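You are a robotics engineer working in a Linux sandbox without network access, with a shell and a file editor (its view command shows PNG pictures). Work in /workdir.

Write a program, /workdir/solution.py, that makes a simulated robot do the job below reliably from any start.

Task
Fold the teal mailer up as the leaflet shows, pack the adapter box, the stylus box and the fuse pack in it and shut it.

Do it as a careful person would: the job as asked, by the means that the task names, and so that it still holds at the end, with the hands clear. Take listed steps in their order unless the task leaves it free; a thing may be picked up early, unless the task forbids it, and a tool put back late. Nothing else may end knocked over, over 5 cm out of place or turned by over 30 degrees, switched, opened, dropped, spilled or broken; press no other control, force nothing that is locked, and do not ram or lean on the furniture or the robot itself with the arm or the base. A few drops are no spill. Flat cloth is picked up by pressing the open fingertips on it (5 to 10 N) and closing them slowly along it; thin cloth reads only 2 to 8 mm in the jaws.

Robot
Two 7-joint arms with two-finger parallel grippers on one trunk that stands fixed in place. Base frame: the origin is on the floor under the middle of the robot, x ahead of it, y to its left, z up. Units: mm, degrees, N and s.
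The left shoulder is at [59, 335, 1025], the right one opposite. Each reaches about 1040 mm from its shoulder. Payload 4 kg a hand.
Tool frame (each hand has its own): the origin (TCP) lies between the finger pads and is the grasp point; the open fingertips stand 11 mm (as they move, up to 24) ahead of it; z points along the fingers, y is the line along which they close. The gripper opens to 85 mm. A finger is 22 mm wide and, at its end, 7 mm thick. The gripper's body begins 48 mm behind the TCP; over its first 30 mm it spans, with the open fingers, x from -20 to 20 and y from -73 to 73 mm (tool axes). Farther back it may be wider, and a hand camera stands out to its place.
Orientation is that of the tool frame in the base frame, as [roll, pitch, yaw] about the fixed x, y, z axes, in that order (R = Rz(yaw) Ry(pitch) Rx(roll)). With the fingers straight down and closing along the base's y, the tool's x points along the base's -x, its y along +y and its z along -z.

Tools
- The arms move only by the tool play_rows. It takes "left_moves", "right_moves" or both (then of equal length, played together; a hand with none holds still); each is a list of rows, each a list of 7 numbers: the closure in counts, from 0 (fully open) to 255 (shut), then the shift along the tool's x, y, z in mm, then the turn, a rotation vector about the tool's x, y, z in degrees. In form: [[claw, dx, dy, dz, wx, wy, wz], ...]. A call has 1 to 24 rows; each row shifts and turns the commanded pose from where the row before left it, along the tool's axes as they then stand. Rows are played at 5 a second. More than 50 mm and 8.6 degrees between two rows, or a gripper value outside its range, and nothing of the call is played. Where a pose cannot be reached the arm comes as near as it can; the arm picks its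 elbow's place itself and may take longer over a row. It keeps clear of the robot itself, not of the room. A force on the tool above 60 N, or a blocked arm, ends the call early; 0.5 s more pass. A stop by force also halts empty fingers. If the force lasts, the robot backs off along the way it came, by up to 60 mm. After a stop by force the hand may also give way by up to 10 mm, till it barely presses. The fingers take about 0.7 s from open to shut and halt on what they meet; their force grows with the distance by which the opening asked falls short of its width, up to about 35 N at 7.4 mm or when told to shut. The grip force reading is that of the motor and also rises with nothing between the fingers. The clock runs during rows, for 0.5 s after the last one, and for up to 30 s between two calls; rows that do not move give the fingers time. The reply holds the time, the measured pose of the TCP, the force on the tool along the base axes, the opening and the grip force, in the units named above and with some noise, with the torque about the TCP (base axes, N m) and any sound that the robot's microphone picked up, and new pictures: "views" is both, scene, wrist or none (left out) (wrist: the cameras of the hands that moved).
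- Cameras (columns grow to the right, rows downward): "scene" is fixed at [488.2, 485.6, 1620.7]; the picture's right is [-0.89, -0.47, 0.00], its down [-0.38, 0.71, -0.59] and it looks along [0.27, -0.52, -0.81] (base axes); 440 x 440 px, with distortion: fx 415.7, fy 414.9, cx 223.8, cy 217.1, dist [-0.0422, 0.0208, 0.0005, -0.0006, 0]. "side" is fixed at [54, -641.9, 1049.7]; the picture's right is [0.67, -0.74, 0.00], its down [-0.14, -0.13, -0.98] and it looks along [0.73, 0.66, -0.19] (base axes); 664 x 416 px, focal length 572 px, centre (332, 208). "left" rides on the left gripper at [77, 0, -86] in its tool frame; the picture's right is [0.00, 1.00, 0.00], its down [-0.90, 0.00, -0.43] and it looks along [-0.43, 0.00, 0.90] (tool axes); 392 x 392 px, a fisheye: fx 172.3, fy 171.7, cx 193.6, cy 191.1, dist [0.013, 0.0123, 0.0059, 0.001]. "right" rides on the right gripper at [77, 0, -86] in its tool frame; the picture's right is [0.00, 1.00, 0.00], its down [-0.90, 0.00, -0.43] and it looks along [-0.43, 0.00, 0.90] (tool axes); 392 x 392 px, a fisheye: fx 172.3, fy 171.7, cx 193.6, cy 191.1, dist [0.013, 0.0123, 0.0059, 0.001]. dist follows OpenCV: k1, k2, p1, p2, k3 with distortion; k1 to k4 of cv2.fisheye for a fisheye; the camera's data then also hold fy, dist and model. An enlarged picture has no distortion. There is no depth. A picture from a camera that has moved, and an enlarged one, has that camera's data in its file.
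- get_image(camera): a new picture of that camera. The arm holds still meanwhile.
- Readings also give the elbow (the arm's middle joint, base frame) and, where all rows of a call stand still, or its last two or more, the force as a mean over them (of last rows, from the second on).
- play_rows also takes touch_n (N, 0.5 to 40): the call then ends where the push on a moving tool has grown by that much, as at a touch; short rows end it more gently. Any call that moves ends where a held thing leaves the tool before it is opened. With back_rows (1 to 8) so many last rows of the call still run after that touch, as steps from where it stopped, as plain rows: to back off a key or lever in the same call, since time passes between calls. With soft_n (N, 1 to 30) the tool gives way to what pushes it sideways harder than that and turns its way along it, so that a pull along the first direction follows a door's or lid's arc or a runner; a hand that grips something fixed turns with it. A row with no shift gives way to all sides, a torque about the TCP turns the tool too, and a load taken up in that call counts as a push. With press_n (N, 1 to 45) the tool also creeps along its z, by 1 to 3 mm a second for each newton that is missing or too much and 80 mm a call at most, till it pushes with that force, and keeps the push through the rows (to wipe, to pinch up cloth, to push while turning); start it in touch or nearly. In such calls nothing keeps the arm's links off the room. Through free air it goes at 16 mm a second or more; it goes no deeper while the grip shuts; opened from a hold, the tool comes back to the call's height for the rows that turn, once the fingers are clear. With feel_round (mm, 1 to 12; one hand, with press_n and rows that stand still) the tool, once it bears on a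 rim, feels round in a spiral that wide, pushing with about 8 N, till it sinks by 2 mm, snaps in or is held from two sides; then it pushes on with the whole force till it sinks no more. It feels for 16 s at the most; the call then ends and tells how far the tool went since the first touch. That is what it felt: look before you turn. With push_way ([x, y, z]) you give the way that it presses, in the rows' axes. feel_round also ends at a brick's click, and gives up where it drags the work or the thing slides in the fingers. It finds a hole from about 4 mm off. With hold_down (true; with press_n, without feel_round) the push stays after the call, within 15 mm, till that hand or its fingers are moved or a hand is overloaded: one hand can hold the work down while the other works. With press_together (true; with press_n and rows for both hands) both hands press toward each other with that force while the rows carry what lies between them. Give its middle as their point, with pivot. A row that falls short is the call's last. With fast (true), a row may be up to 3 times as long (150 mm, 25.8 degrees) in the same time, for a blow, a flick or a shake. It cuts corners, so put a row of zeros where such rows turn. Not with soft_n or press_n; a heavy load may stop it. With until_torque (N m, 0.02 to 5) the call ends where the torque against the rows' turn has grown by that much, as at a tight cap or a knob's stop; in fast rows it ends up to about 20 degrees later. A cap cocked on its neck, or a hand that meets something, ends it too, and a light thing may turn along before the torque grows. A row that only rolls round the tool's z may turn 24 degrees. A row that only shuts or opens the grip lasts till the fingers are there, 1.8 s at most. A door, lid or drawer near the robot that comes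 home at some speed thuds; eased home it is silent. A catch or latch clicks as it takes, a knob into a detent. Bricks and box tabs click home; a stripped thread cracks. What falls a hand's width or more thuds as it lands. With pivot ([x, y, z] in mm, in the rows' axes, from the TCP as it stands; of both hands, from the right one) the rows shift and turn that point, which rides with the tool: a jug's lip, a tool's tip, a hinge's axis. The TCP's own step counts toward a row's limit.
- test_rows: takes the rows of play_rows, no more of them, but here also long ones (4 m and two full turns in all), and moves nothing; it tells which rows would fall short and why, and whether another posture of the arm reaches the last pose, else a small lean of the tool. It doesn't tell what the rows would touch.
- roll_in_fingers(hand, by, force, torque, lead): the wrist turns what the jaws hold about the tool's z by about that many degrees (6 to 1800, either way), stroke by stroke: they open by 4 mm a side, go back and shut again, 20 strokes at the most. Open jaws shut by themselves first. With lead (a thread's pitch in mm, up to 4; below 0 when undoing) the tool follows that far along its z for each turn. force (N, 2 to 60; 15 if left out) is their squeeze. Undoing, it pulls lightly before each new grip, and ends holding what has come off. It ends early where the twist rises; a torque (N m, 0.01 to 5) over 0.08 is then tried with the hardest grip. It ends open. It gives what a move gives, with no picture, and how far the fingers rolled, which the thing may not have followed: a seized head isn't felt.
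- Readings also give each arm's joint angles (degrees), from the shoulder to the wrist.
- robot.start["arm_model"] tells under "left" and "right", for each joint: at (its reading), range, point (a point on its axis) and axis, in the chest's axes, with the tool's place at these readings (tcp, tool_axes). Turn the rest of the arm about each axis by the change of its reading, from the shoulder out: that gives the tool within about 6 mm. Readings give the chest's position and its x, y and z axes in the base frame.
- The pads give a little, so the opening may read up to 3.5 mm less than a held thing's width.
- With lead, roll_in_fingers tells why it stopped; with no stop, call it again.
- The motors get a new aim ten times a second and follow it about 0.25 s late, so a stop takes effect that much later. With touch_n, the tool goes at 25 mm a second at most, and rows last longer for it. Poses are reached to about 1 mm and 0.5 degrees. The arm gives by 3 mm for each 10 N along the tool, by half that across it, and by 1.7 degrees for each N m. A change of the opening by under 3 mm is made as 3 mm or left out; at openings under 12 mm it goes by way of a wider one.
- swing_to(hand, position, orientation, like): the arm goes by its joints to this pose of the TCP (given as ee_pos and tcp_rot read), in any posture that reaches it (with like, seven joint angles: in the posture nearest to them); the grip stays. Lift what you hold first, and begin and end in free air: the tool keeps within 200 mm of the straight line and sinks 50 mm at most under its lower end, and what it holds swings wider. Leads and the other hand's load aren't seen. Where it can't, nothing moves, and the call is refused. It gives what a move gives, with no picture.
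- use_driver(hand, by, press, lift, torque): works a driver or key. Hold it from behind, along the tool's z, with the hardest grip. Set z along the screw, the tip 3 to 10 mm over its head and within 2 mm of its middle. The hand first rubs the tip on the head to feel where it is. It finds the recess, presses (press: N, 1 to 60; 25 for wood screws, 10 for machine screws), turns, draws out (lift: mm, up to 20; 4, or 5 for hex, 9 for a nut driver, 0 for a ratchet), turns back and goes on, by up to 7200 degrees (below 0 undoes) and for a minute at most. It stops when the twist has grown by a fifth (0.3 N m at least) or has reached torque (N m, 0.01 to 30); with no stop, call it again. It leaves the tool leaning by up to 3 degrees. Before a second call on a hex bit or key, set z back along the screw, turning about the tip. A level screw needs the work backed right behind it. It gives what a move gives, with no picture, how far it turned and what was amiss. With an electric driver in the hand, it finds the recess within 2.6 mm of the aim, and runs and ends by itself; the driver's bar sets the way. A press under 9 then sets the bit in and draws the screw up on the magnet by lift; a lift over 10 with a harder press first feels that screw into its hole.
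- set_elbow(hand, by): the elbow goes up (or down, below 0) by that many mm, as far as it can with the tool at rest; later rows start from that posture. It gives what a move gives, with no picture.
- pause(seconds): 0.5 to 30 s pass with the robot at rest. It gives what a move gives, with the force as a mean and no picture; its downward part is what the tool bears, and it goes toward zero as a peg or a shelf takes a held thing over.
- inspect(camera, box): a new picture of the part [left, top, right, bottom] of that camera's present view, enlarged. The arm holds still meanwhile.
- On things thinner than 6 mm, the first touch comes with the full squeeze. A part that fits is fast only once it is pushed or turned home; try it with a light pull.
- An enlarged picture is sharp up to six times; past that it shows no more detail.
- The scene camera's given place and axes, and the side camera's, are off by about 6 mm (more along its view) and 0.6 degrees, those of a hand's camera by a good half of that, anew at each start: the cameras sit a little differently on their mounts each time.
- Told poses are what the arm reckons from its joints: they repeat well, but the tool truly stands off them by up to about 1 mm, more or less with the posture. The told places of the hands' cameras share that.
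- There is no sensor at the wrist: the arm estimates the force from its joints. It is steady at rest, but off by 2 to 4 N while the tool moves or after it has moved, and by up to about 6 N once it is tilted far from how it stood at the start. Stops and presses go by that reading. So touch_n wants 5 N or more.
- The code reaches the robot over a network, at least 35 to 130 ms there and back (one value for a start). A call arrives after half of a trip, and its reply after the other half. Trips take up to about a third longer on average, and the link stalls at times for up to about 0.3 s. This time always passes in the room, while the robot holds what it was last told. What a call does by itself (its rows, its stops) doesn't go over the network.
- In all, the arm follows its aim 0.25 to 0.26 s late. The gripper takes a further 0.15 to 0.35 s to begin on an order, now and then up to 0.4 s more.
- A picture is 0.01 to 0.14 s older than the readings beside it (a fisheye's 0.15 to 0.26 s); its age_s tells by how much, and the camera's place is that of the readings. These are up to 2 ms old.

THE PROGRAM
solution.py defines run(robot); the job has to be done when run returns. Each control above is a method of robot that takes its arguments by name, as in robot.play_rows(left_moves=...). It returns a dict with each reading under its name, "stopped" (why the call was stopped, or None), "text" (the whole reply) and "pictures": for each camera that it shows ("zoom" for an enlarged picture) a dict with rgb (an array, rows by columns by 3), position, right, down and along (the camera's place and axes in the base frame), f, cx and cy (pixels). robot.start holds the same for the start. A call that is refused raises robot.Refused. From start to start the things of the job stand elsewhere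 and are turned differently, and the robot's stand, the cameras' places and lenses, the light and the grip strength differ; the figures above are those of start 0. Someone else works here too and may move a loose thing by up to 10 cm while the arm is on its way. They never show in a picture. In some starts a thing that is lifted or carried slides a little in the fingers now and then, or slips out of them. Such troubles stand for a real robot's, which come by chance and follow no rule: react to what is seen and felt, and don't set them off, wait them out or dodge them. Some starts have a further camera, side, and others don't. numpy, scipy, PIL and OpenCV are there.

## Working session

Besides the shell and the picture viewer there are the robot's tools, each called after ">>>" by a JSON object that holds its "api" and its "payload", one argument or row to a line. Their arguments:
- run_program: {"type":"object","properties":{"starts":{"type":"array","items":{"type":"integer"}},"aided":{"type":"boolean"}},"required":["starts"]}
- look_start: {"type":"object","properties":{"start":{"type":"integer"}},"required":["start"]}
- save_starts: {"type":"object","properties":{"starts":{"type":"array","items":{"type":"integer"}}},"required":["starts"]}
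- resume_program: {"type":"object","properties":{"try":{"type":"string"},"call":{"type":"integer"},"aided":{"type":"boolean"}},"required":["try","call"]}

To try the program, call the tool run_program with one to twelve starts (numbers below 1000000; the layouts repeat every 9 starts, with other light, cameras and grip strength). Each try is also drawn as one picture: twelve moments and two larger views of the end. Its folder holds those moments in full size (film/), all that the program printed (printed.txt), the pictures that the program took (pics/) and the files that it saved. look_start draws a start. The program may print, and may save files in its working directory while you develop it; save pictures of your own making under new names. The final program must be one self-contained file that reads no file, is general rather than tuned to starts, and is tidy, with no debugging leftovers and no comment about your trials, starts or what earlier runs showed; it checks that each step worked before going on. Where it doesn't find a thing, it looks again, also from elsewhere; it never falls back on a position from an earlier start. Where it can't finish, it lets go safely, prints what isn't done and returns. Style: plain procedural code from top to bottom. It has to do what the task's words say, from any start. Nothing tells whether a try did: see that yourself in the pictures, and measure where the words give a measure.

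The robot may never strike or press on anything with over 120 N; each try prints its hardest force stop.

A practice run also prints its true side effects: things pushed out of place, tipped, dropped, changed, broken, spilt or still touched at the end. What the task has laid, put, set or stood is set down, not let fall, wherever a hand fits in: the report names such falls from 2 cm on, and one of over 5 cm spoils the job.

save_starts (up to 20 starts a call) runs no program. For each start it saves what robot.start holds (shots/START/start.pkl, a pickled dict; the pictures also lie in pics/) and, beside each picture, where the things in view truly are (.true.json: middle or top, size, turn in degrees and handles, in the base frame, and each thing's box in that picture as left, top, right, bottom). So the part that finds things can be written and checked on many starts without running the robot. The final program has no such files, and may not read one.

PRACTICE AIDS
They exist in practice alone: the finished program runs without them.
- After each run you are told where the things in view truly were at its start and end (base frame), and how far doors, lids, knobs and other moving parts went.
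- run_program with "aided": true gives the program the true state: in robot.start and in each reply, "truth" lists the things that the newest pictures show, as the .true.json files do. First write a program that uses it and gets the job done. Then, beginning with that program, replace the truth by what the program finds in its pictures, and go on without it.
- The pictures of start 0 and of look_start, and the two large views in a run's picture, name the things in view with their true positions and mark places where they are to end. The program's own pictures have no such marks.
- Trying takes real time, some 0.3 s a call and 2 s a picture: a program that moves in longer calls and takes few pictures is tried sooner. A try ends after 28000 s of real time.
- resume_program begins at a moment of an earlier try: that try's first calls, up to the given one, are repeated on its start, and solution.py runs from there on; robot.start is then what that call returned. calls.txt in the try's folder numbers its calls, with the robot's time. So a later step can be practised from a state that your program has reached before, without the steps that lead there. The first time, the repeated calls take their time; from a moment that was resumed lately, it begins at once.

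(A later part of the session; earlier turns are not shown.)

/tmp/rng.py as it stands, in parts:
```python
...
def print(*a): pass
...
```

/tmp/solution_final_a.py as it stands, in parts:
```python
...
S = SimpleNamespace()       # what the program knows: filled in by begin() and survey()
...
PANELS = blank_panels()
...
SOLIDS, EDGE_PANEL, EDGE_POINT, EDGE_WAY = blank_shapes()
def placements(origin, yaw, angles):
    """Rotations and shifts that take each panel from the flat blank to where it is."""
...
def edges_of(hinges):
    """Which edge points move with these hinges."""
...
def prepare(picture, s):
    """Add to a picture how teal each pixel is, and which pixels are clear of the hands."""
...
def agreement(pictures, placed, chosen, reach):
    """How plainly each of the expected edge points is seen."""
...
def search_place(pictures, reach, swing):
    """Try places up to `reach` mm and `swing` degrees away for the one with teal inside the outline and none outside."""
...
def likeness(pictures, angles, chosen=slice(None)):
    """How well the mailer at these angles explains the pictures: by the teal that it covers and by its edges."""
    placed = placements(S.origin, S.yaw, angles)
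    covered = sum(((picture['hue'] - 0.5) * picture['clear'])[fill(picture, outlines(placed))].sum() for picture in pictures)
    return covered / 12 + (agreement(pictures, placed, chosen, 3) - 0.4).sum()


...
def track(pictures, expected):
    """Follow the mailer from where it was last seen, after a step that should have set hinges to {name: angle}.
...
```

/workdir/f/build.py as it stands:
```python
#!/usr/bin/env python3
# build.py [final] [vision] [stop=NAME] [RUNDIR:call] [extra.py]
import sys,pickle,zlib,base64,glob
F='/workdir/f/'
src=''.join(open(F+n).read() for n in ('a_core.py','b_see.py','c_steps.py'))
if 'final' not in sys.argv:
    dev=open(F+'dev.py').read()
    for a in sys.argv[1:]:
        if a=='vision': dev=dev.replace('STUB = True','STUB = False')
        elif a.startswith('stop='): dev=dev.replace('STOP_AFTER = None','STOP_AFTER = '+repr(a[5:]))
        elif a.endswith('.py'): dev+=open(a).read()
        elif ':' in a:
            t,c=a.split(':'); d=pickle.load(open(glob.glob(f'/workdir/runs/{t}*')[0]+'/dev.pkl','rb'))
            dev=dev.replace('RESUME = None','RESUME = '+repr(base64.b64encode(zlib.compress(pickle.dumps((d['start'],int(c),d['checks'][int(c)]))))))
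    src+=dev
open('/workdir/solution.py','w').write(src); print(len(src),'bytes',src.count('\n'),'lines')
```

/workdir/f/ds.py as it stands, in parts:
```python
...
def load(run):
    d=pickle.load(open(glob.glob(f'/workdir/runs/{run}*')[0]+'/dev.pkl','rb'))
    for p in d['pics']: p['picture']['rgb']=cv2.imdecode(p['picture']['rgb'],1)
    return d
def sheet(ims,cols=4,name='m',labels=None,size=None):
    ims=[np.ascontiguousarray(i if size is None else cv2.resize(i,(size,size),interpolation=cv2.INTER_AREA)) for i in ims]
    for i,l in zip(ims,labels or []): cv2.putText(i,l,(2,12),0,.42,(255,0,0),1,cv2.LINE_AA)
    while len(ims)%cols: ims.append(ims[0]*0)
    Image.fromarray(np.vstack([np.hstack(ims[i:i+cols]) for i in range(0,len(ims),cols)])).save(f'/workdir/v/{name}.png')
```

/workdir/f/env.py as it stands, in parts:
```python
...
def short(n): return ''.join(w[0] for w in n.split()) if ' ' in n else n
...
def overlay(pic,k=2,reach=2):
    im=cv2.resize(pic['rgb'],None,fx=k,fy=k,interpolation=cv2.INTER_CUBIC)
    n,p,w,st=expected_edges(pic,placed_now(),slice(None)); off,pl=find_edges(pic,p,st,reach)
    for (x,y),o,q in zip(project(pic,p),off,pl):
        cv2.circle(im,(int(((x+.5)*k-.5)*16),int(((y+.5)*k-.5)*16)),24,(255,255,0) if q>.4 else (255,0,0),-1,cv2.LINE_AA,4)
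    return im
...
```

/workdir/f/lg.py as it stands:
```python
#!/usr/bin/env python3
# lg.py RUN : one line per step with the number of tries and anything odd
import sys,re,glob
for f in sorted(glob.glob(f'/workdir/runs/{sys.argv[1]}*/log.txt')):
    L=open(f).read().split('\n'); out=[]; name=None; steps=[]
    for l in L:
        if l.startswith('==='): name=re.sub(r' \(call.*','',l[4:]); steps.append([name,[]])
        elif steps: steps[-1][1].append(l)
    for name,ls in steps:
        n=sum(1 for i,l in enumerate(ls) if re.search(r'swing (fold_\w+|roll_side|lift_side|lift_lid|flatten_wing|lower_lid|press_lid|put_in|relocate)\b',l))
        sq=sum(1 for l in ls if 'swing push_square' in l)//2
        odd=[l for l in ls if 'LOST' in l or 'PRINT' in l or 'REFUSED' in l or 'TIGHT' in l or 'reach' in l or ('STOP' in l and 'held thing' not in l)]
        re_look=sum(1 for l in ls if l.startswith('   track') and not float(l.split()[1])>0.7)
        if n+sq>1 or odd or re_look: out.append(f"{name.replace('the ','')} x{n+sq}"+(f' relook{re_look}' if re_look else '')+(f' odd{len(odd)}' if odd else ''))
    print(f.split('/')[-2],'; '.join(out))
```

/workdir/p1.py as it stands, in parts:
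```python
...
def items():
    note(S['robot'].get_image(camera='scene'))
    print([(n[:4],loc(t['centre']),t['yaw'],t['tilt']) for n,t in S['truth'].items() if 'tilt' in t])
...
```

View /workdir/v/m111.png

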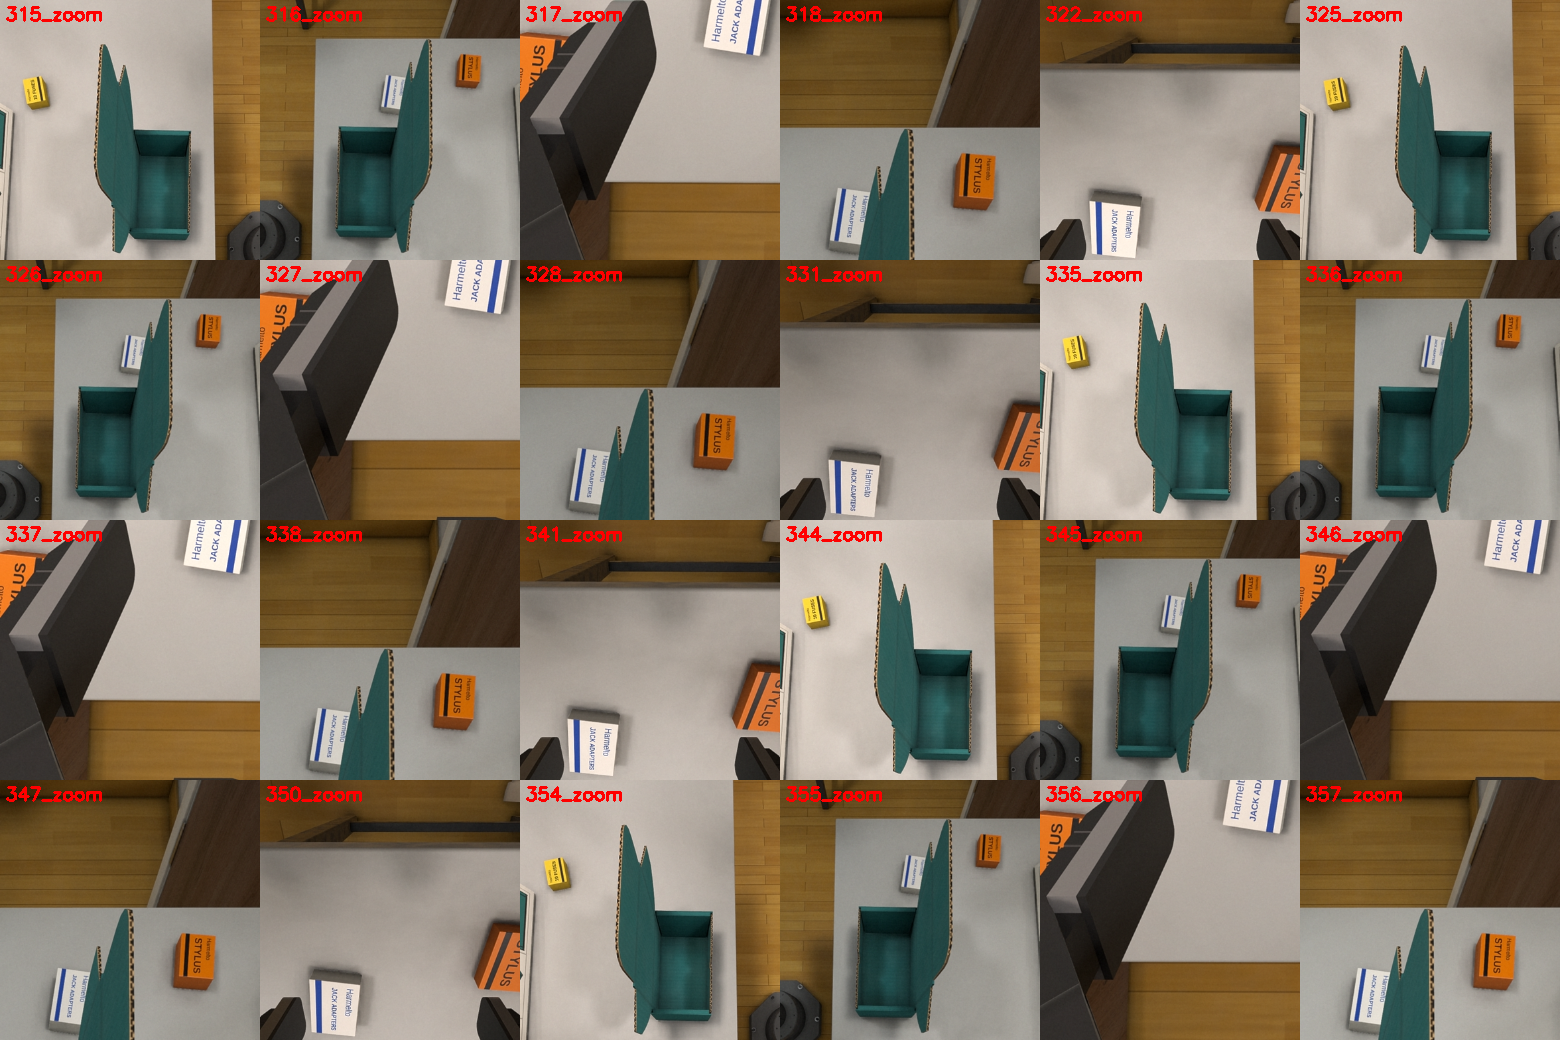

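```bash
cd /workdir && python3 f/build.py "stop=pack the adapter"; cat f/env.py; cat f/ds.py
```

```text
82926 bytes 1830 lines
import sys,time; sys.path.insert(0,'/workdir/f')
from ds import *
exec(''.join(open('/workdir/f/'+n).read() for n in ('a_core.py','b_see.py','c_steps.py')))
np.set_printoptions(precision=1,suppress=True,linewidth=200)
def tpose(p):
    m=p['truth']['teal mailer']; return np.array([*m['centre'][:2],740.]),wrap(m['yaw']+90,180)
def tang(p): return {**{n:0. for n in HINGES},**{n:t['now'] for n,t in p['truth'].items() if 'now' in t}}
def short(n): return ''.join(w[0] for w in n.split()) if ' ' in n else n
def old(d,i):
    """prepare a picture of run 063"""
    q=d['pics'][i]['picture']; S.reading={}; S.robot=SimpleNamespace(start=d['start']); S.aim={}
    for s,(p,R,g) in q['hands'].items():
        S.aim[s]=(p,R,g)
        S.reading.update({HAND[s]+'_ee_pos':p,HAND[s]+'_tcp_rot':Rotation.from_matrix(R).as_euler('xyz',degrees=True),HAND[s]+'_grip_width':g})
        w=p-309*R[:,2]; sh=np.array([59,335*s,1025]); S.reading[HAND[s]+'_elbow']=(w+sh)/2+[0,80*s,200]
    return prepare(q,q['side'])
def overlay(pic,k=2,reach=2):
    im=cv2.resize(pic['rgb'],None,fx=k,fy=k,interpolation=cv2.INTER_CUBIC)
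    n,p,w,st=expected_edges(pic,placed_now(),slice(None)); off,pl=find_edges(pic,p,st,reach)
    for (x,y),o,q in zip(project(pic,p),off,pl):
        cv2.circle(im,(int(((x+.5)*k-.5)*16),int(((y+.5)*k-.5)*16)),24,(255,255,0) if q>.4 else (255,0,0),-1,cv2.LINE_AA,4)
    return im
def tfine(truth):
    """pose of the flat blank from all rounded truth points"""
    loc={'front wall':[(-83,0),(-51.5,0)],'back wall':[(83,0),(51.5,0)]}
    for s in SIDES:
        for n,c,pv in (('outer wall',125.25,93.5),('wall top',160,156.5),('inner wall',193.75,163.5)): loc[f'{HAND[s]} {n}']=[(0,s*c),(0,s*pv)]
    A=[(0,0)];B=[truth['teal mailer']['centre'][:2]]
    for n,(c,pv) in loc.items():
        if n in truth: A+=[c,pv];B+=[truth[n]['centre'][:2],truth[n]['pivot'][:2]]
    A=np.array(A,float);B=np.array(B,float)
    r=least_squares(lambda x:(A@turn(UP,x[2])[:2,:2].T+x[:2]-B).ravel(),[600,0,0])
    return np.r_[r.x[:2],740],r.x[2],np.abs(r.fun).max()
def calibrated(run):
    import os
    d=load(run); S.mount={s:np.zeros(7) for s in SIDES}; S.angle={n:0. for n in HINGES}; S.locked=set()
    T=tfine(d['pics'][1]['truth']); S.origin,S.yaw=T[0]+[3,3,0],T[1]+1
    pics=[old(d,i) for i in (1,3,5,7,10,11)]
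    fit(pics,(10,5,3,2),50,calibrate=True)
    for p in pics[-2:]: S.mount[p['side']]+=p['stray']
    dz=739.5-S.origin[2]; S.origin[2]+=dz
    for p in pics[-2:]: S.mount[p['side']][:3]+=dz*UP@p['tool']
    return d

def pic_of(d,i,state=True):
    p=d['pics'][i]
    if state: vars(S).update(__import__('copy').deepcopy(p['state']))
    S.robot=SimpleNamespace(start=d['start']); S.reading=p['reading']; S.aim=p['state']['aim']
    return prepare(p['picture'],p['picture']['side'])
import pickle,cv2,numpy as np,glob
from PIL import Image
def load(run):
    d=pickle.load(open(glob.glob(f'/workdir/runs/{run}*')[0]+'/dev.pkl','rb'))
    for p in d['pics']: p['picture']['rgb']=cv2.imdecode(p['picture']['rgb'],1)
    return d
def sheet(ims,cols=4,name='m',labels=None,size=None):
    ims=[np.ascontiguousarray(i if size is None else cv2.resize(i,(size,size),interpolation=cv2.INTER_AREA)) for i in ims]
    for i,l in zip(ims,labels or []): cv2.putText(i,l,(2,12),0,.42,(255,0,0),1,cv2.LINE_AA)
    while len(ims)%cols: ims.append(ims[0]*0)
    Image.fromarray(np.vstack([np.hstack(ims[i:i+cols]) for i in range(0,len(ims),cols)])).save(f'/workdir/v/{name}.png')
```

>>> {"api": "run_program", "payload": {
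  "starts": [104,111],
  "aided": true
}}

```text
start 104: the program ran to its end; ended at 711 s after 281 calls; force stops 0; side effects: none; picture: runs/072_start104/film.png
truly, at the start (base frame, mm): teal mailer middle [609.0, -61.0, 741.0], turned -79.0 degrees; adapter box middle [716.0, 197.0, 748.0], turned -96.0 degrees; teal mailer inside top [613.0, -60.0, 743.0], turned -79.0 degrees; stylus box middle [803.0, 189.0, 748.0], turned -121.0 degrees; fuse pack middle [849.0, -390.0, 748.0], turned -77.0 degrees; teal mailer left inner wall middle [572.0, 129.0, 741.0], turned to -0.0 degrees (shut 90.0, open 0.0); teal mailer left wall top middle [578.0, 96.0, 741.0], turned to -0.0 degrees (shut 90.0, open 0.0); teal mailer left outer wall middle [585.0, 62.0, 741.0], turned to -0.0 degrees (shut 90.0, open 0.0); teal mailer left front ear middle [508.0, 34.0, 741.0], turned to -0.0 degrees (shut 90.0, open 0.0); teal mailer right front ear middle [551.0, -187.0, 741.0], turned to -0.0 degrees (shut 90.0, open 0.0); teal mailer front wall middle [528.0, -77.0, 741.0], turned to 0.0 degrees (shut 90.0, open 0.0); teal mailer left back ear middle [668.0, 65.0, 741.0], turned to 0.0 degrees (shut 90.0, open 0.0); teal mailer right outer wall middle [633.0, -183.0, 741.0], turned to -0.0 degrees (shut 90.0, open 0.0); teal mailer right wall top middle [640.0, -218.0, 741.0], turned to -0.0 degrees (shut 90.0, open 0.0); teal mailer right inner wall middle [647.0, -251.0, 741.0], turned to -0.0 degrees (shut 90.0, open 0.0); teal mailer left lid wing middle [750.0, 74.0, 741.0], turned to 0.0 degrees (shut 90.0, open 0.0)
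truly, at the end (base frame, mm): teal mailer middle [593.0, -50.0, 741.0], turned -93.0 degrees; adapter box middle [601.0, 1.0, 751.0], turned -5.0 degrees; teal mailer inside top [597.0, -51.0, 743.0], turned -93.0 degrees; stylus box middle [803.0, 189.0, 748.0], turned -121.0 degrees; fuse pack middle [849.0, -390.0, 748.0], turned -77.0 degrees; teal mailer right lid wing middle [641.0, -158.0, 854.0], turned to 0.2 degrees (shut 90.0, open 0.0); teal mailer left lid wing middle [652.0, 52.0, 854.0], turned to -3.9 degrees (shut 90.0, open 0.0); teal mailer tuck flap middle [648.0, -53.0, 932.0], turned to 0.1 degrees (shut 90.0, open 0.0); teal mailer left wall top middle [597.0, 40.0, 804.0], turned to 92.7 degrees (shut 90.0, open 0.0); teal mailer right wall top middle [589.0, -140.0, 804.0], turned to 92.0 degrees (shut 90.0, open 0.0); teal mailer lid middle [646.0, -53.0, 854.0], turned to -0.9 degrees (shut 90.0, open 0.0); teal mailer left outer wall middle [597.0, 43.0, 773.0], turned to 89.6 degrees (shut 90.0, open 0.0); teal mailer right outer wall middle [588.0, -144.0, 773.0], turned to 89.6 degrees (shut 90.0, open 0.0); teal mailer left front ear middle [567.0, 41.0, 772.0], turned to 89.4 degrees (shut 90.0, open 0.0); teal mailer left inner wall middle [596.0, 36.0, 774.0], turned to 86.7 degrees (shut 90.0, open 0.0); teal mailer right inner wall middle [589.0, -137.0, 774.0], turned to 87.3 degrees (shut 90.0, open 0.0)
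truly, parts that move: teal mailer left inner wall turns from 90 (shut) to 0 (open) degrees: -0 at the start, -0 to 135.2 on the way, 86.7 at the end; teal mailer left wall top turns from 90 (shut) to 0 (open) degrees: -0 at the start, -0 to 94 on the way, 92.7 at the end; teal mailer left outer wall turns from 90 (shut) to 0 (open) degrees: -0 at the start, -0.2 to 90.5 on the way, 89.6 at the end; teal mailer left front ear turns from 90 (shut) to 0 (open) degrees: -0 at the start, -27.8 to 170.3 on the way, 89.4 at the end; teal mailer right front ear turns from 90 (shut) to 0 (open) degrees: -0 at the start, -27.8 to 164.3 on the way, 89.4 at the end; teal mailer front wall turns from 90 (shut) to 0 (open) degrees: 0 at the start, 0 to 148.2 on the way, 89.4 at the end; teal mailer left back ear turns from 90 (shut) to 0 (open) degrees: 0 at the start, -32.5 to 153.7 on the way, 89.4 at the end; teal mailer right outer wall turns from 90 (shut) to 0 (open) degrees: -0 at the start, -0.2 to 90.4 on the way, 89.6 at the end
calls 281 clock 710.2 real 763 last ['pack the adapter box']

start 111: the program ran to its end; ended at 711 s after 276 calls; force stops 0; side effects: none; picture: runs/072_start111/film.png
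truly, at the start (base frame, mm): teal mailer middle [598.0, -29.0, 741.0], turned -90.0 degrees; adapter box middle [707.0, 247.0, 748.0], turned -89.0 degrees; teal mailer inside top [602.0, -29.0, 743.0], turned -90.0 degrees; stylus box middle [813.0, 240.0, 748.0], turned -95.0 degrees; fuse pack middle [864.0, -249.0, 748.0], turned -78.0 degrees; teal mailer right front ear middle [517.0, -142.0, 741.0], turned to -0.0 degrees (shut 90.0, open 0.0); teal mailer left inner wall middle [597.0, 165.0, 741.0], turned to -0.0 degrees (shut 90.0, open 0.0); teal mailer right wall top middle [599.0, -188.0, 741.0], turned to -0.0 degrees (shut 90.0, open 0.0); teal mailer right outer wall middle [599.0, -154.0, 741.0], turned to -0.0 degrees (shut 90.0, open 0.0); teal mailer right inner wall middle [599.0, -222.0, 741.0], turned to -0.0 degrees (shut 90.0, open 0.0); teal mailer left wall top middle [597.0, 131.0, 741.0], turned to -0.0 degrees (shut 90.0, open 0.0); teal mailer left front ear middle [516.0, 84.0, 741.0], turned to -0.0 degrees (shut 90.0, open 0.0); teal mailer left outer wall middle [597.0, 96.0, 741.0], turned to -0.0 degrees (shut 90.0, open 0.0); teal mailer front wall middle [515.0, -29.0, 741.0], turned to 0.0 degrees (shut 90.0, open 0.0); teal mailer right back ear middle [680.0, -141.0, 741.0], turned to 0.0 degrees (shut 90.0, open 0.0); teal mailer left back ear middle [679.0, 84.0, 741.0], turned to 0.0 degrees (shut 90.0, open 0.0)
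truly, at the end (base frame, mm): teal mailer middle [592.0, -26.0, 741.0], turned -90.0 degrees; adapter box middle [595.0, 27.0, 751.0], turned -2.0 degrees; teal mailer inside top [596.0, -26.0, 743.0], turned -90.0 degrees; stylus box middle [813.0, 240.0, 748.0], turned -95.0 degrees; fuse pack middle [864.0, -249.0, 748.0], turned -78.0 degrees; teal mailer right lid wing middle [645.0, -132.0, 854.0], turned to 0.3 degrees (shut 90.0, open 0.0); teal mailer left lid wing middle [647.0, 79.0, 854.0], turned to -3.9 degrees (shut 90.0, open 0.0); teal mailer tuck flap middle [647.0, -26.0, 932.0], turned to 0.1 degrees (shut 90.0, open 0.0); teal mailer right wall top middle [591.0, -116.0, 804.0], turned to 90.5 degrees (shut 90.0, open 0.0); teal mailer left wall top middle [592.0, 64.0, 804.0], turned to 93.0 degrees (shut 90.0, open 0.0); teal mailer lid middle [645.0, -26.0, 854.0], turned to -0.8 degrees (shut 90.0, open 0.0); teal mailer right outer wall middle [591.0, -120.0, 773.0], turned to 89.6 degrees (shut 90.0, open 0.0); teal mailer left outer wall middle [592.0, 67.0, 773.0], turned to 89.6 degrees (shut 90.0, open 0.0); teal mailer right inner wall middle [591.0, -113.0, 774.0], turned to 88.8 degrees (shut 90.0, open 0.0); teal mailer left inner wall middle [592.0, 60.0, 774.0], turned to 86.4 degrees (shut 90.0, open 0.0); teal mailer right front ear middle [562.0, -116.0, 772.0], turned to 89.4 degrees (shut 90.0, open 0.0)
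truly, parts that move: teal mailer right front ear turns from 90 (shut) to 0 (open) degrees: -0 at the start, -27.2 to 167.5 on the way, 89.4 at the end; teal mailer left inner wall turns from 90 (shut) to 0 (open) degrees: -0 at the start, -0 to 134.2 on the way, 86.4 at the end; teal mailer right wall top turns from 90 (shut) to 0 (open) degrees: -0 at the start, -0 to 92.5 on the way, 90.5 at the end; teal mailer right outer wall turns from 90 (shut) to 0 (open) degrees: -0 at the start, -0.2 to 90.5 on the way, 89.6 at the end; teal mailer right inner wall turns from 90 (shut) to 0 (open) degrees: -0 at the start, -0 to 135.5 on the way, 88.8 at the end; teal mailer left wall top turns from 90 (shut) to 0 (open) degrees: -0 at the start, -0 to 93.8 on the way, 93 at the end; teal mailer left front ear turns from 90 (shut) to 0 (open) degrees: -0 at the start, -27.2 to 172 on the way, 89.4 at the end; teal mailer left outer wall turns from 90 (shut) to 0 (open) degrees: -0 at the start, -0.2 to 90.5 on the way, 89.6 at the end
calls 276 clock 710.4 real 752 last ['pack the adapter box']
```

```bash
cd /workdir && python3 f/lg.py 072; grep -n "===" runs/072_start104/log.txt | head -40; awk '/=== fold the front wall/,/=== fold the right back ear/' runs/072_start104/log.txt | cut -c1-250
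```

```text
072_start104 lay blank at edge of table x0 relook1
072_start111 lay blank at edge of table x0 relook1
1:=== survey (call 0)
32:=== lay the blank at the edge of the table (call 23)
74:=== move the adapter box out of the way (call 53)
75:=== move the stylus box out of the way (call 53)
76:=== move the fuse pack out of the way (call 53)
77:=== lift the lid (call 53)
117:=== fold the back wall (call 84)
130:=== fold the front wall (call 94)
142:=== fold the left back ear (call 103)
170:=== fold the left front ear (call 124)
181:=== fold the right back ear (call 132)
209:=== fold the right front ear (call 153)
220:=== lift the right side panel (call 161)
248:=== lock the right side wall (call 182)
273:=== flatten the left lid wing (call 204)
299:=== lift the left side panel (call 223)
311:=== lock the left side wall (call 232)
340:=== pack the adapter box (call 258)
=== fold the front wall (call 94)
#95 237s swing swing_directly:270 l -167,-40,284 F -1,0,0 w85 | 
#96 240s play_ fold_front_wall:1245 l -123,-41,-8 F -2,1,0 w0 | 
#97 246s play_ fold_front_wall:1246 l -25,-41,52 F -15,7,13 w0 | lfe=-10 rfe=-15 fw=143
#98 252s pause fold_front_wall:1247 | lfe=-28 rfe=-28 fw=148
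#99 255s play_ fold_front_wall:1248 l -117,-41,98 F -1,0,0 w0 | lfe=-11 rfe=-12 fw=87
#100 257s play_ rise:309 l -117,-40,285 F -1,1,0 w0 | 
#101 264s swing swing_directly:270 l -8,191,289 F 1,1,0 w0 | 
#102 266s play_ watch:334 l -8,190,289 F 2,0,1 w85 | 
#103 266s inspe see_mailer:874 | 
   track 0.98 pic 35 cpu 1.3
   look at [580.9 -49.8 739. ] -0.2 err [-0.1  0.2] -0.2 tilt 0 | lfe=-11 rfe=-12 fw=87 lbe=-14 rwt=2(0) llw=30 rbe=-14 bw=86
=== fold the left back ear (call 103)
#104 268s play_ release:983 r -4,-152,31 F -1,2,0 w73 STOP row 2 (right hand): the held thing left the tool; the commanded  | 
#105 269s play_ release:983 r -3,-151,71 F 0,2,-1 w73 | 
#106 271s play_ rise:309 r -4,-153,285 F 1,2,0 w73 | 
#107 273s swing swing_directly:270 r -9,-191,290 F 0,2,0 w73 | 
#108 274s play_ watch:334 r -9,-191,290 F 0,2,0 w85 | 
#109 283s swing swing_directly:270 r -7,-35,285 F 0,2,0 w85 | 
#110 284s play_ hold:967 r -8,-35,122 F 0,3,1 w60 | 
#111 284s inspe see_mailer:874 | 
   track 0.98 pic 36 cpu 0.3
   look at [579.9 -49.9 739. ] -0.3 err [-0.1  0.1] -0.3 tilt 0 | lfe=-11 rfe=-12 fw=87 lbe=-14 llw=30 rbe=-14 bw=86
#112 286s play_ hold:971 r 5,-35,31 F 1,2,1 w60 | 
#113 287s play_ hold:972 r 5,-35,25 F 1,2,3 w60 | 
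#114 289s play_ hold:974 r 6,-34,22 F -7,-2,40 w68 | 
#115 289s inspe see_mailer:874 | 
   track 0.96 pic 37 cpu 0.4
   look at [580.3 -49.7 739. ] -0.1 err [-0.7  0.3] -0.1 tilt 0 | lfe=-11 rfe=-12 fw=87 lbe=-14 llw=30 rbe=-14 bw=86
#116 292s swing swing_directly:270 l 84,221,285 F 0,0,-2 w85 | 
#117 295s play_ fold_ear:1276 l 94,149,40 F 0,1,-2 w32 | lbe=-11
#118 301s play_ fold_ear:1277 l 44,92,40 F 0,4,0 w23 | lbe=154
#119 302s play_ fold_ear:1277 l 44,92,40 F 0,5,-1 w23 | 
#120 306s play_ fold_ear:1278 l 13,227,116 F 0,1,0 w33 | lbe=88
#121 308s play_ rise:309 l 12,227,285 F 0,1,-2 w33 | 
#122 310s swing swing_directly:270 l -11,190,289 F 1,0,-1 w33 | 
#123 312s play_ watch:334 l -11,190,289 F 1,1,-1 w85 | 
#124 312s inspe see_mailer:874 | 
   track 0.99 pic 38 cpu 0.9
   look at [581.1 -49.7 739. ] 0.0 err [ 0.1 -0.7] 0.0 tilt 0 | lfe=-11 rfe=-12 fw=87 lbe=88(90) llw=30 rbe=-14 bw=85
=== fold the left front ear (call 124)
#125 322s swing swing_directly:270 l -101,193,285 F 0,1,-1 w85 | 
#126 325s play_ fold_ear:1276 l -97,141,39 F 1,1,0 w34 | 
#127 330s play_ fold_ear:1277 l -49,84,44 F 1,1,-1 w10 | lfe=170 fw=83
#128 334s play_ fold_ear:1278 l -41,197,152 F 1,1,0 w34 | lfe=91 fw=86
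#129 335s play_ rise:309 l -41,197,285 F 1,0,-1 w34 | 
#130 344s swing swing_directly:270 l -10,191,289 F 1,1,0 w34 | 
#131 346s play_ watch:334 l -10,191,290 F 1,2,0 w85 | 
#132 346s inspe see_mailer:874 | 
   track 0.98 pic 39 cpu 0.8
   look at [584.4 -49.7 739. ] -0.9 err [-0.6 -0.7] 0.1 tilt 0 | lfe=91 rfe=-12 fw=86 lbe=88(90) llw=30 rbe=-14 bw=85
=== fold the right back ear (call 132)
```

```bash
cd /workdir && awk '/=== pack the adapter/,/end at/' runs/072_start111/log.txt | cut -c1-230; sed -n '96,135p' runs/071_start104/calls.txt | tr '\n' ';'
```

```text
=== pack the adapter box (call 252)
#253 671s swing swing_directly:270 l 75,275,285 F -3,2,1 w85 | 
#254 672s play_ pick_up:1441 l 115,276,113 F -3,-1,1 w85 | 
#255 672s inspe see_item:911 | 
   item adapter box pic 51 at 115,274,0 -88 score 1.76 col 0.99 err [ 0.9  0.6 -0.8] 0.1 tilt 0
#256 674s play_ pick_up:1449 l 115,276,48 F -3,1,1 w64 | 
#257 676s play_ pick_up:1450 l 115,276,25 F -4,1,-1 w64 | 
#258 678s play_ pick_up:1455 l 115,276,26 F -4,2,-2 w46 | 
#259 679s play_ pick_up:1460 l 116,277,50 F -2,1,-2 w46 | 
#260 685s play_ put_in:1571 l -9,248,53 F -3,1,-1 w46 | 
#261 685s play_ put_in:1571 l -10,247,53 F -4,1,0 w46 | 
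#262 685s inspe see_mailer:874 | 
   track 0.99 pic 52 cpu 0.3
   look at [591.8 -25.1 739.2] -0.5 err [-0.2  0.9] -0.5 tilt 0 | rfe=89 liw=86 rwt=90(93) row=90 riw=89(86) lwt=93 lfe=89 low=90 fw=89 rbe=89 lbe=89 llw=-4 bw=89
#263 689s play_ put_in:1573 l 1,24,111 F -4,1,0 w46 | 
#264 692s play_ put_in:1574 l 1,24,62 F -2,0,1 w46 | 
#265 694s play_ set_down:1466 l 0,24,29 F -5,1,3 w46 | 
#266 696s play_ set_down:1468 l 0,23,29 F -3,0,1 w52 | 
#267 697s play_ put_in:1578 l 0,22,54 F -1,0,0 w52 | 
#268 700s play_ put_in:1581 l 0,-16,33 F -3,-1,2 w0 | 
#269 702s play_ put_in:1582 l 0,10,55 F -3,0,-1 w0 | 
#270 704s play_ put_in:1583 l 1,10,126 F -3,2,-1 w0 | 
#271 705s play_ rise:309 l 0,10,286 F -2,0,0 w0 | 
#272 708s swing swing_directly:270 l -11,190,289 F -2,1,-1 w0 | 
#273 710s play_ watch:334 l -11,191,289 F -2,1,-1 w85 | 
#274 710s inspe see_mailer:874 | 
#275 710s inspe see_mailer:874 | 
   track 0.99 pic 54 cpu 0.3
   look at [591.9 -24.5 739.2] -0.5 err [-0.1  1.5] -0.5 tilt 0 | rfe=89 liw=86 rwt=90(93) row=90 riw=89(86) lwt=93 lfe=89 low=90 fw=89 rbe=89 lbe=89 llw=-4 bw=89
#276 710s inspe see_item:911 | 
   item adapter box pic 55 at 3,53,3 -2 score 1.90 col 0.89 err [ 0.1  1.9 -0.8] -0.2 tilt 0
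   end at [591.9 -24.5 739.2] -0.5 err [-0.1  1.5] -0.5 tilt 0 | rfe=89 liw=86 rwt=90(93) row=90 riw=89(86) lwt=93 lfe=89 low=90 fw=89 rbe=89 lbe=89 llw=-4 bw=89
96 240.5 s play_rows;97 245.9 s play_rows;98 252.6 s pause;99 255.2 s play_rows;100 256.9 s play_rows;101 263.5 s swing_to;102 265.4 s play_rows;103 265.5 s inspect;104 268.0 s play_rows;105 268.8 s play_rows;106 270.8 s play_rows;107 272.4 s swing_to;108 273.6 s play_rows;109 282.3 s swing_to;110 283.7 s play_rows;111 283.9 s inspect;112 286.0 s play_rows;113 287.2 s play_rows;114 289.3 s play_rows;115 289.4 s inspect;116 292.6 s swing_to;117 295.3 s play_rows;118 300.8 s play_rows;119 302.2 s play_rows;120 305.8 s play_rows;121 307.6 s play_rows;122 310.4 s swing_to;123 312.2 s play_rows;124 312.4 s inspect;125 323.4 s swing_to;126 325.7 s play_rows;127 330.3 s play_rows;128 333.1 s play_rows;129 334.6 s play_rows;130 344.0 s swing_to;131 345.7 s play_rows;132 345.8 s inspect;133 347.9 s play_rows;134 348.7 s play_rows;135 350.5 s play_rows;
```

```bash
cd /workdir && cat > /tmp/r104.py <<'E'
exec(open('/workdir/f/env.py').read())
import json,copy
d=load('072_start104')
def failed(num,i):
    """picture num of the failed run, with the readings of the logged run's picture i"""
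    p=d['pics'][i]; j=json.load(open(f'/workdir/runs/071_start104/pics/{num:03d}_zoom.json'))
    q={k:(np.array(v) if isinstance(v,list) else v) for k,v in j.items()}
    q['rgb']=np.array(Image.open(f'/workdir/runs/071_start104/pics/{num:03d}_zoom.png').convert('RGB'))
    S.robot=SimpleNamespace(start=d['start']); S.reading=p['reading']; S.aim=p['state']['aim']
    return prepare(q,p['picture']['side'])
def show(tag): print(tag,S.origin,round(S.yaw,1),' '.join(f'{short(n)}={v:.0f}' for n,v in S.angle.items() if abs(v)>3))
if __name__=='__main__':
    for i,p in enumerate(d['pics']):
        if i>30: print(i,p['call'],p['stack'][:4],p['hinges'],p['picture']['side'])
    vars(S).update(copy.deepcopy(d['pics'][35]['state']))
    ims=[]
    for num,i in ((129,35),(139,36),(143,37),(153,38),(163,39)):
        pic=failed(num,i)
        if i==35: search_place([pic],30,8)
        q=track([pic],d['pics'][i]['hinges']); show(f'{num} {q:.2f}'); ims.append(overlay(pic))
    sheet(ims[-2:],2,'m',size=800)
E
python3 /tmp/r104.py
```

```text
31 60 ['see_mailer', 'see_mailer', 'glance', 'hold'] {} 1
32 73 ['see_mailer', 'see_mailer', 'glance', 'lift_lid'] {} -1
33 84 ['see_mailer', 'see_mailer', 'look', 'repeat'] {'back wall': 32, 'left lid wing': 28} 1
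34 94 ['see_mailer', 'see_mailer', 'look', 'repeat'] {'back wall': 86, 'left back ear': -12, 'right back ear': -12} 1
35 103 ['see_mailer', 'see_mailer', 'look', 'repeat'] {'front wall': 86, 'left front ear': -11, 'right front ear': -11} 1
36 111 ['see_mailer', 'see_mailer', 'glance', 'hold'] {} 1
37 115 ['see_mailer', 'see_mailer', 'glance', 'hold'] {} 1
38 124 ['see_mailer', 'see_mailer', 'look', 'repeat'] {'left back ear': 88, 'back wall': 86} 1
39 132 ['see_mailer', 'see_mailer', 'look', 'repeat'] {'left front ear': 88, 'front wall': 86} 1
40 140 ['see_mailer', 'see_mailer', 'glance', 'hold'] {} -1
41 144 ['see_mailer', 'see_mailer', 'glance', 'hold'] {} -1
42 153 ['see_mailer', 'see_mailer', 'look', 'repeat'] {'right back ear': 88, 'back wall': 86} -1
43 161 ['see_mailer', 'see_mailer', 'look', 'repeat'] {'right front ear': 88, 'front wall': 86} -1
44 169 ['see_mailer', 'see_mailer', 'glance', 'hold'] {} -1
45 173 ['see_mailer', 'see_mailer', 'glance', 'hold'] {} -1
46 182 ['see_mailer', 'see_mailer', 'look', 'repeat'] {'right inner wall': 24} -1
47 204 ['see_mailer', 'see_mailer', 'look', 'repeat'] {'front wall': 89, 'back wall': 88, 'right outer wall': 90, 'right wall top': 93, 'right inner wall': 86} -1
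48 211 ['see_mailer', 'see_mailer', 'glance', 'hold'] {} 1
49 215 ['see_mailer', 'see_mailer', 'glance', 'hold'] {} 1
50 223 ['see_mailer', 'see_mailer', 'look', 'repeat'] {'left lid wing': -3} 1
51 232 ['see_mailer', 'see_mailer', 'look', 'repeat'] {'left inner wall': 24} 1
52 253 ['see_mailer', 'see_mailer', 'look', 'repeat'] {'front wall': 89, 'back wall': 88, 'left outer wall': 90, 'left wall top': 93, 'left inner wall': 86} 1
53 261 ['see_item', 'pick_up', 'put_in', 'repeat'] () 1
54 267 ['see_mailer', 'see_mailer', 'glance', 'put_in'] {} -1
55 279 ['see_mailer', 'see_mailer', 'look', 'repeat'] {} 1
56 280 ['see_mailer', 'see_mailer', 'look', 'repeat'] {} -1
57 281 ['see_item', 'item_is_at', 'find_items', 'repeat'] () 1
129 0.98 [580.7 -50.5 739. ] 0.2 fw=87 bw=87 llw=31 lbe=-14 lfe=-11 rbe=-13 rfe=-11
139 0.97 [580.3 -50.5 739. ] 0.0 fw=87 bw=87 llw=31 lbe=-14 lfe=-11 rbe=-14 rfe=-11
143 0.96 [580.6 -50.3 739. ] 0.2 fw=87 bw=87 llw=32 lbe=-14 lfe=-11 rbe=-14 rfe=-11
153 0.98 [581.3 -50.1 739. ] 0.3 fw=87 bw=84 llw=32 lbe=90 lfe=-12 rbe=-14 rfe=-11
163 0.93 [584.2 -58.9 739. ] 1.2 fw=88 bw=84 llw=32 lbe=91 lfe=88 rbe=-14 rfe=-11
```

View /workdir/v/m.png

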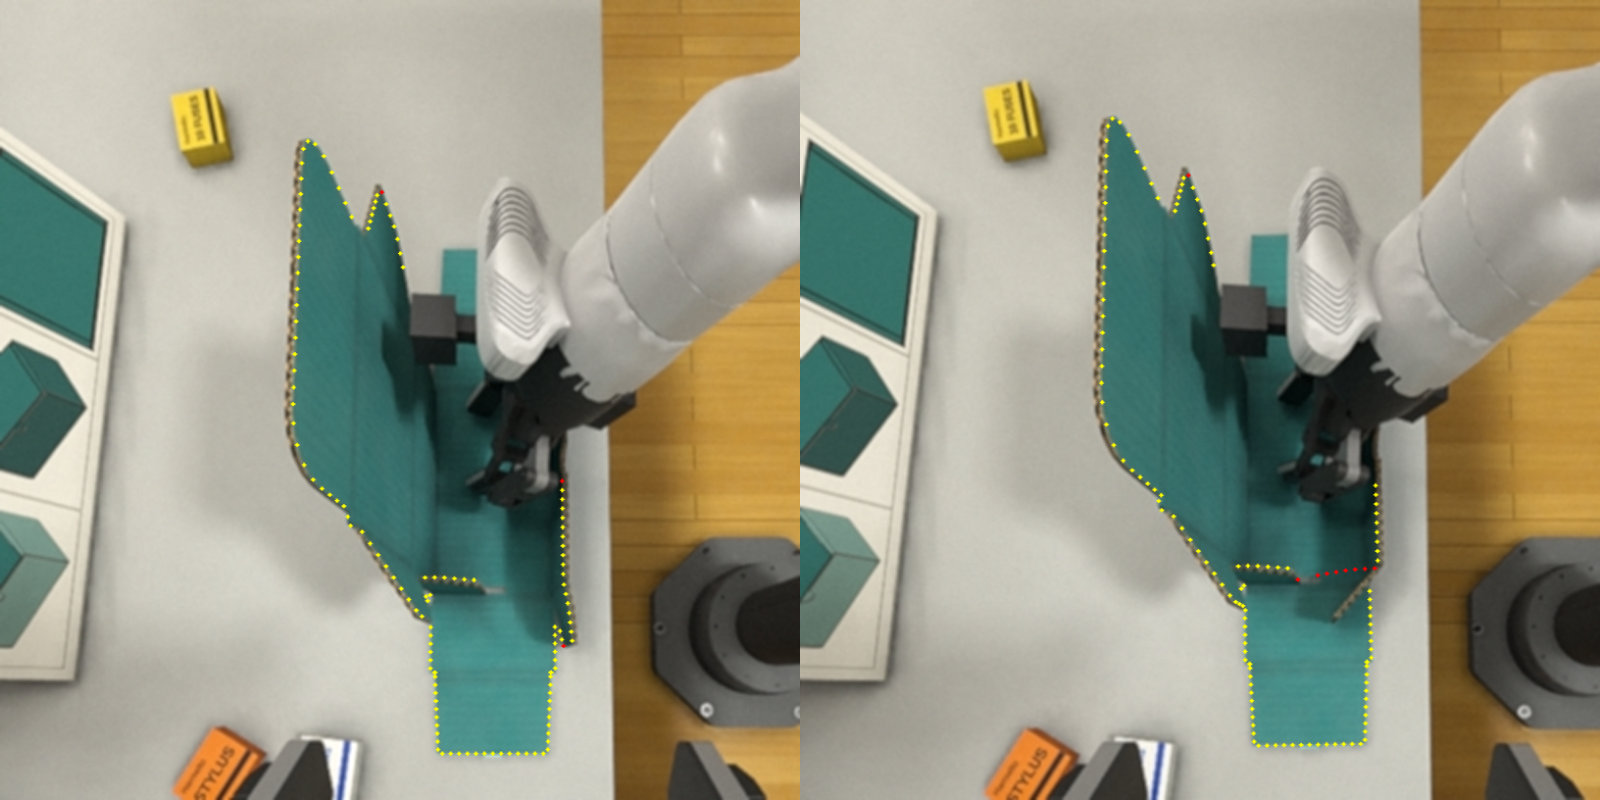

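```bash
cd /workdir && cat > /tmp/r104b.py <<'E'
__name__='x'
exec(open('/tmp/r104.py').read())
vars(S).update(copy.deepcopy(d['pics'][35]['state']))
for num,i in ((129,35),(139,36),(143,37),(153,38)):
    pic=failed(num,i); q=track([pic],d['pics'][i]['hinges'])
pic=failed(163,39); st=copy.deepcopy({k:v for k,v in vars(S).items() if k!='robot'})
q=track([pic],d['pics'][39]['hinges']); show('163')
k=list(PANELS).index('left front ear')
for a in range(-12,95,6):
    A={**S.angle,'left front ear':a}
    pl=agreement([pic],placements(S.origin,S.yaw,A),EDGE_PANEL==k,1.5)
    print(a,round(likeness([pic],A,edges_of(['left front ear'])),1),round(likeness([pic],A),1),len(pl),(pl>.4).sum(),np.round(pl,1))
S.angle['left front ear']=88
ims=[]
for num,i in ((246,48),(250,49),(259,50),(269,51),(289,52)):
    if num==246:
        S.angle.update({'right outer wall':89.7,'right wall top':93,'right inner wall':86.3,'right back ear':89.3,'right front ear':89.3}); S.locked={'right outer wall','right wall top','right inner wall','right back ear','right front ear'}
    pic=failed(num,i)
    if num==246: search_place([pic],30,8)
    q=track([pic],d['pics'][i]['hinges']); show(f'{num} {q:.2f}'); ims.append(overlay(pic))
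sheet(ims[-2:],2,'m',size=800)
E
python3 /tmp/r104b.py; ls runs/*/dev.pkl | wc -l
```

```text
163 [584.2 -58.9 739. ] 1.2 fw=88 bw=84 llw=32 lbe=91 lfe=88 rbe=-14 rfe=-11
-12 476.8 548.6 10 0 [0. 0. 0. 0. 0. 0. 0. 0. 0. 0.]
-6 479.3 549.1 7 0 [0. 0. 0. 0. 0. 0. 0.]
0 482.6 552.6 7 0 [0.2 0.1 0.1 0.1 0.  0.  0. ]
6 487.8 557.8 7 4 [1.  0.9 0.7 0.4 0.1 0.  0.1]
12 488.7 559.3 5 2 [0.8 1.  0.2 0.  0.3]
18 487.9 559.7 7 2 [0.  0.  0.1 0.6 0.1 0.  0.5]
24 487.3 559.7 8 1 [0.  0.  0.  0.  0.1 0.  0.1 0.6]
30 488.3 561.3 9 1 [0.  0.  0.1 0.  0.2 0.  0.1 0.3 0.8]
36 492.9 566.1 15 9 [0.9 0.8 0.6 0.4 0.3 0.  0.4 0.5 0.8 0.1 0.8 0.2 0.3 0.6 0.9]
42 493.8 567.1 10 9 [0.8 0.8 0.8 0.8 0.8 0.8 0.2 0.8 0.9 0.9]
48 491.6 564.9 10 5 [0.  0.1 0.1 0.7 0.2 0.9 0.2 1.  1.  1. ]
54 488.9 562.2 10 3 [0.  0.  0.  0.  0.3 0.1 0.6 0.  0.8 1. ]
60 487.3 560.2 9 1 [0.  0.  0.  0.  0.  0.  0.2 0.  0.6]
66 486.5 559.8 8 0 [0. 0. 0. 0. 0. 0. 0. 0.]
72 487.3 560.5 6 0 [0. 0. 0. 0. 0. 0.]
78 487.4 560.7 7 1 [0.6 0.  0.  0.  0.  0.  0. ]
84 487.1 560.4 7 0 [0.2 0.  0.  0.  0.  0.  0. ]
90 486.8 560.1 7 0 [0. 0. 0. 0. 0. 0. 0.]
246 0.75 [587.3 -59.7 739. ] 0.3 fw=89 bw=82 tf=26 llw=60 lbe=91 lfe=88 rlw=17 rbe=89 rfe=89 row=90 rwt=93 riw=86
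250 0.71 [586.8 -59.2 739. ] 0.2 fw=91 bw=82 tf=26 llw=62 lbe=91 lfe=88 rlw=17 rbe=89 rfe=89 row=90 rwt=93 riw=86
259 0.73 [586.8 -58.8 739. ] 0.0 fw=91 bw=82 tf=26 llw=52 lbe=91 lfe=88 rlw=17 rbe=89 rfe=89 row=90 rwt=93 riw=86
269 0.73 [586.4 -58.4 739. ] 0.2 fw=91 bw=82 tf=26 llw=52 lbe=92 lfe=88 liw=26 rlw=16 rbe=89 rfe=89 row=90 rwt=93 riw=86
289 0.74 [587.1 -57.6 739. ] 0.1 fw=91 bw=82 tf=27 llw=52 lbe=92 lfe=88 liw=26 rlw=16 rbe=89 rfe=89 row=90 rwt=93 riw=86
39
```

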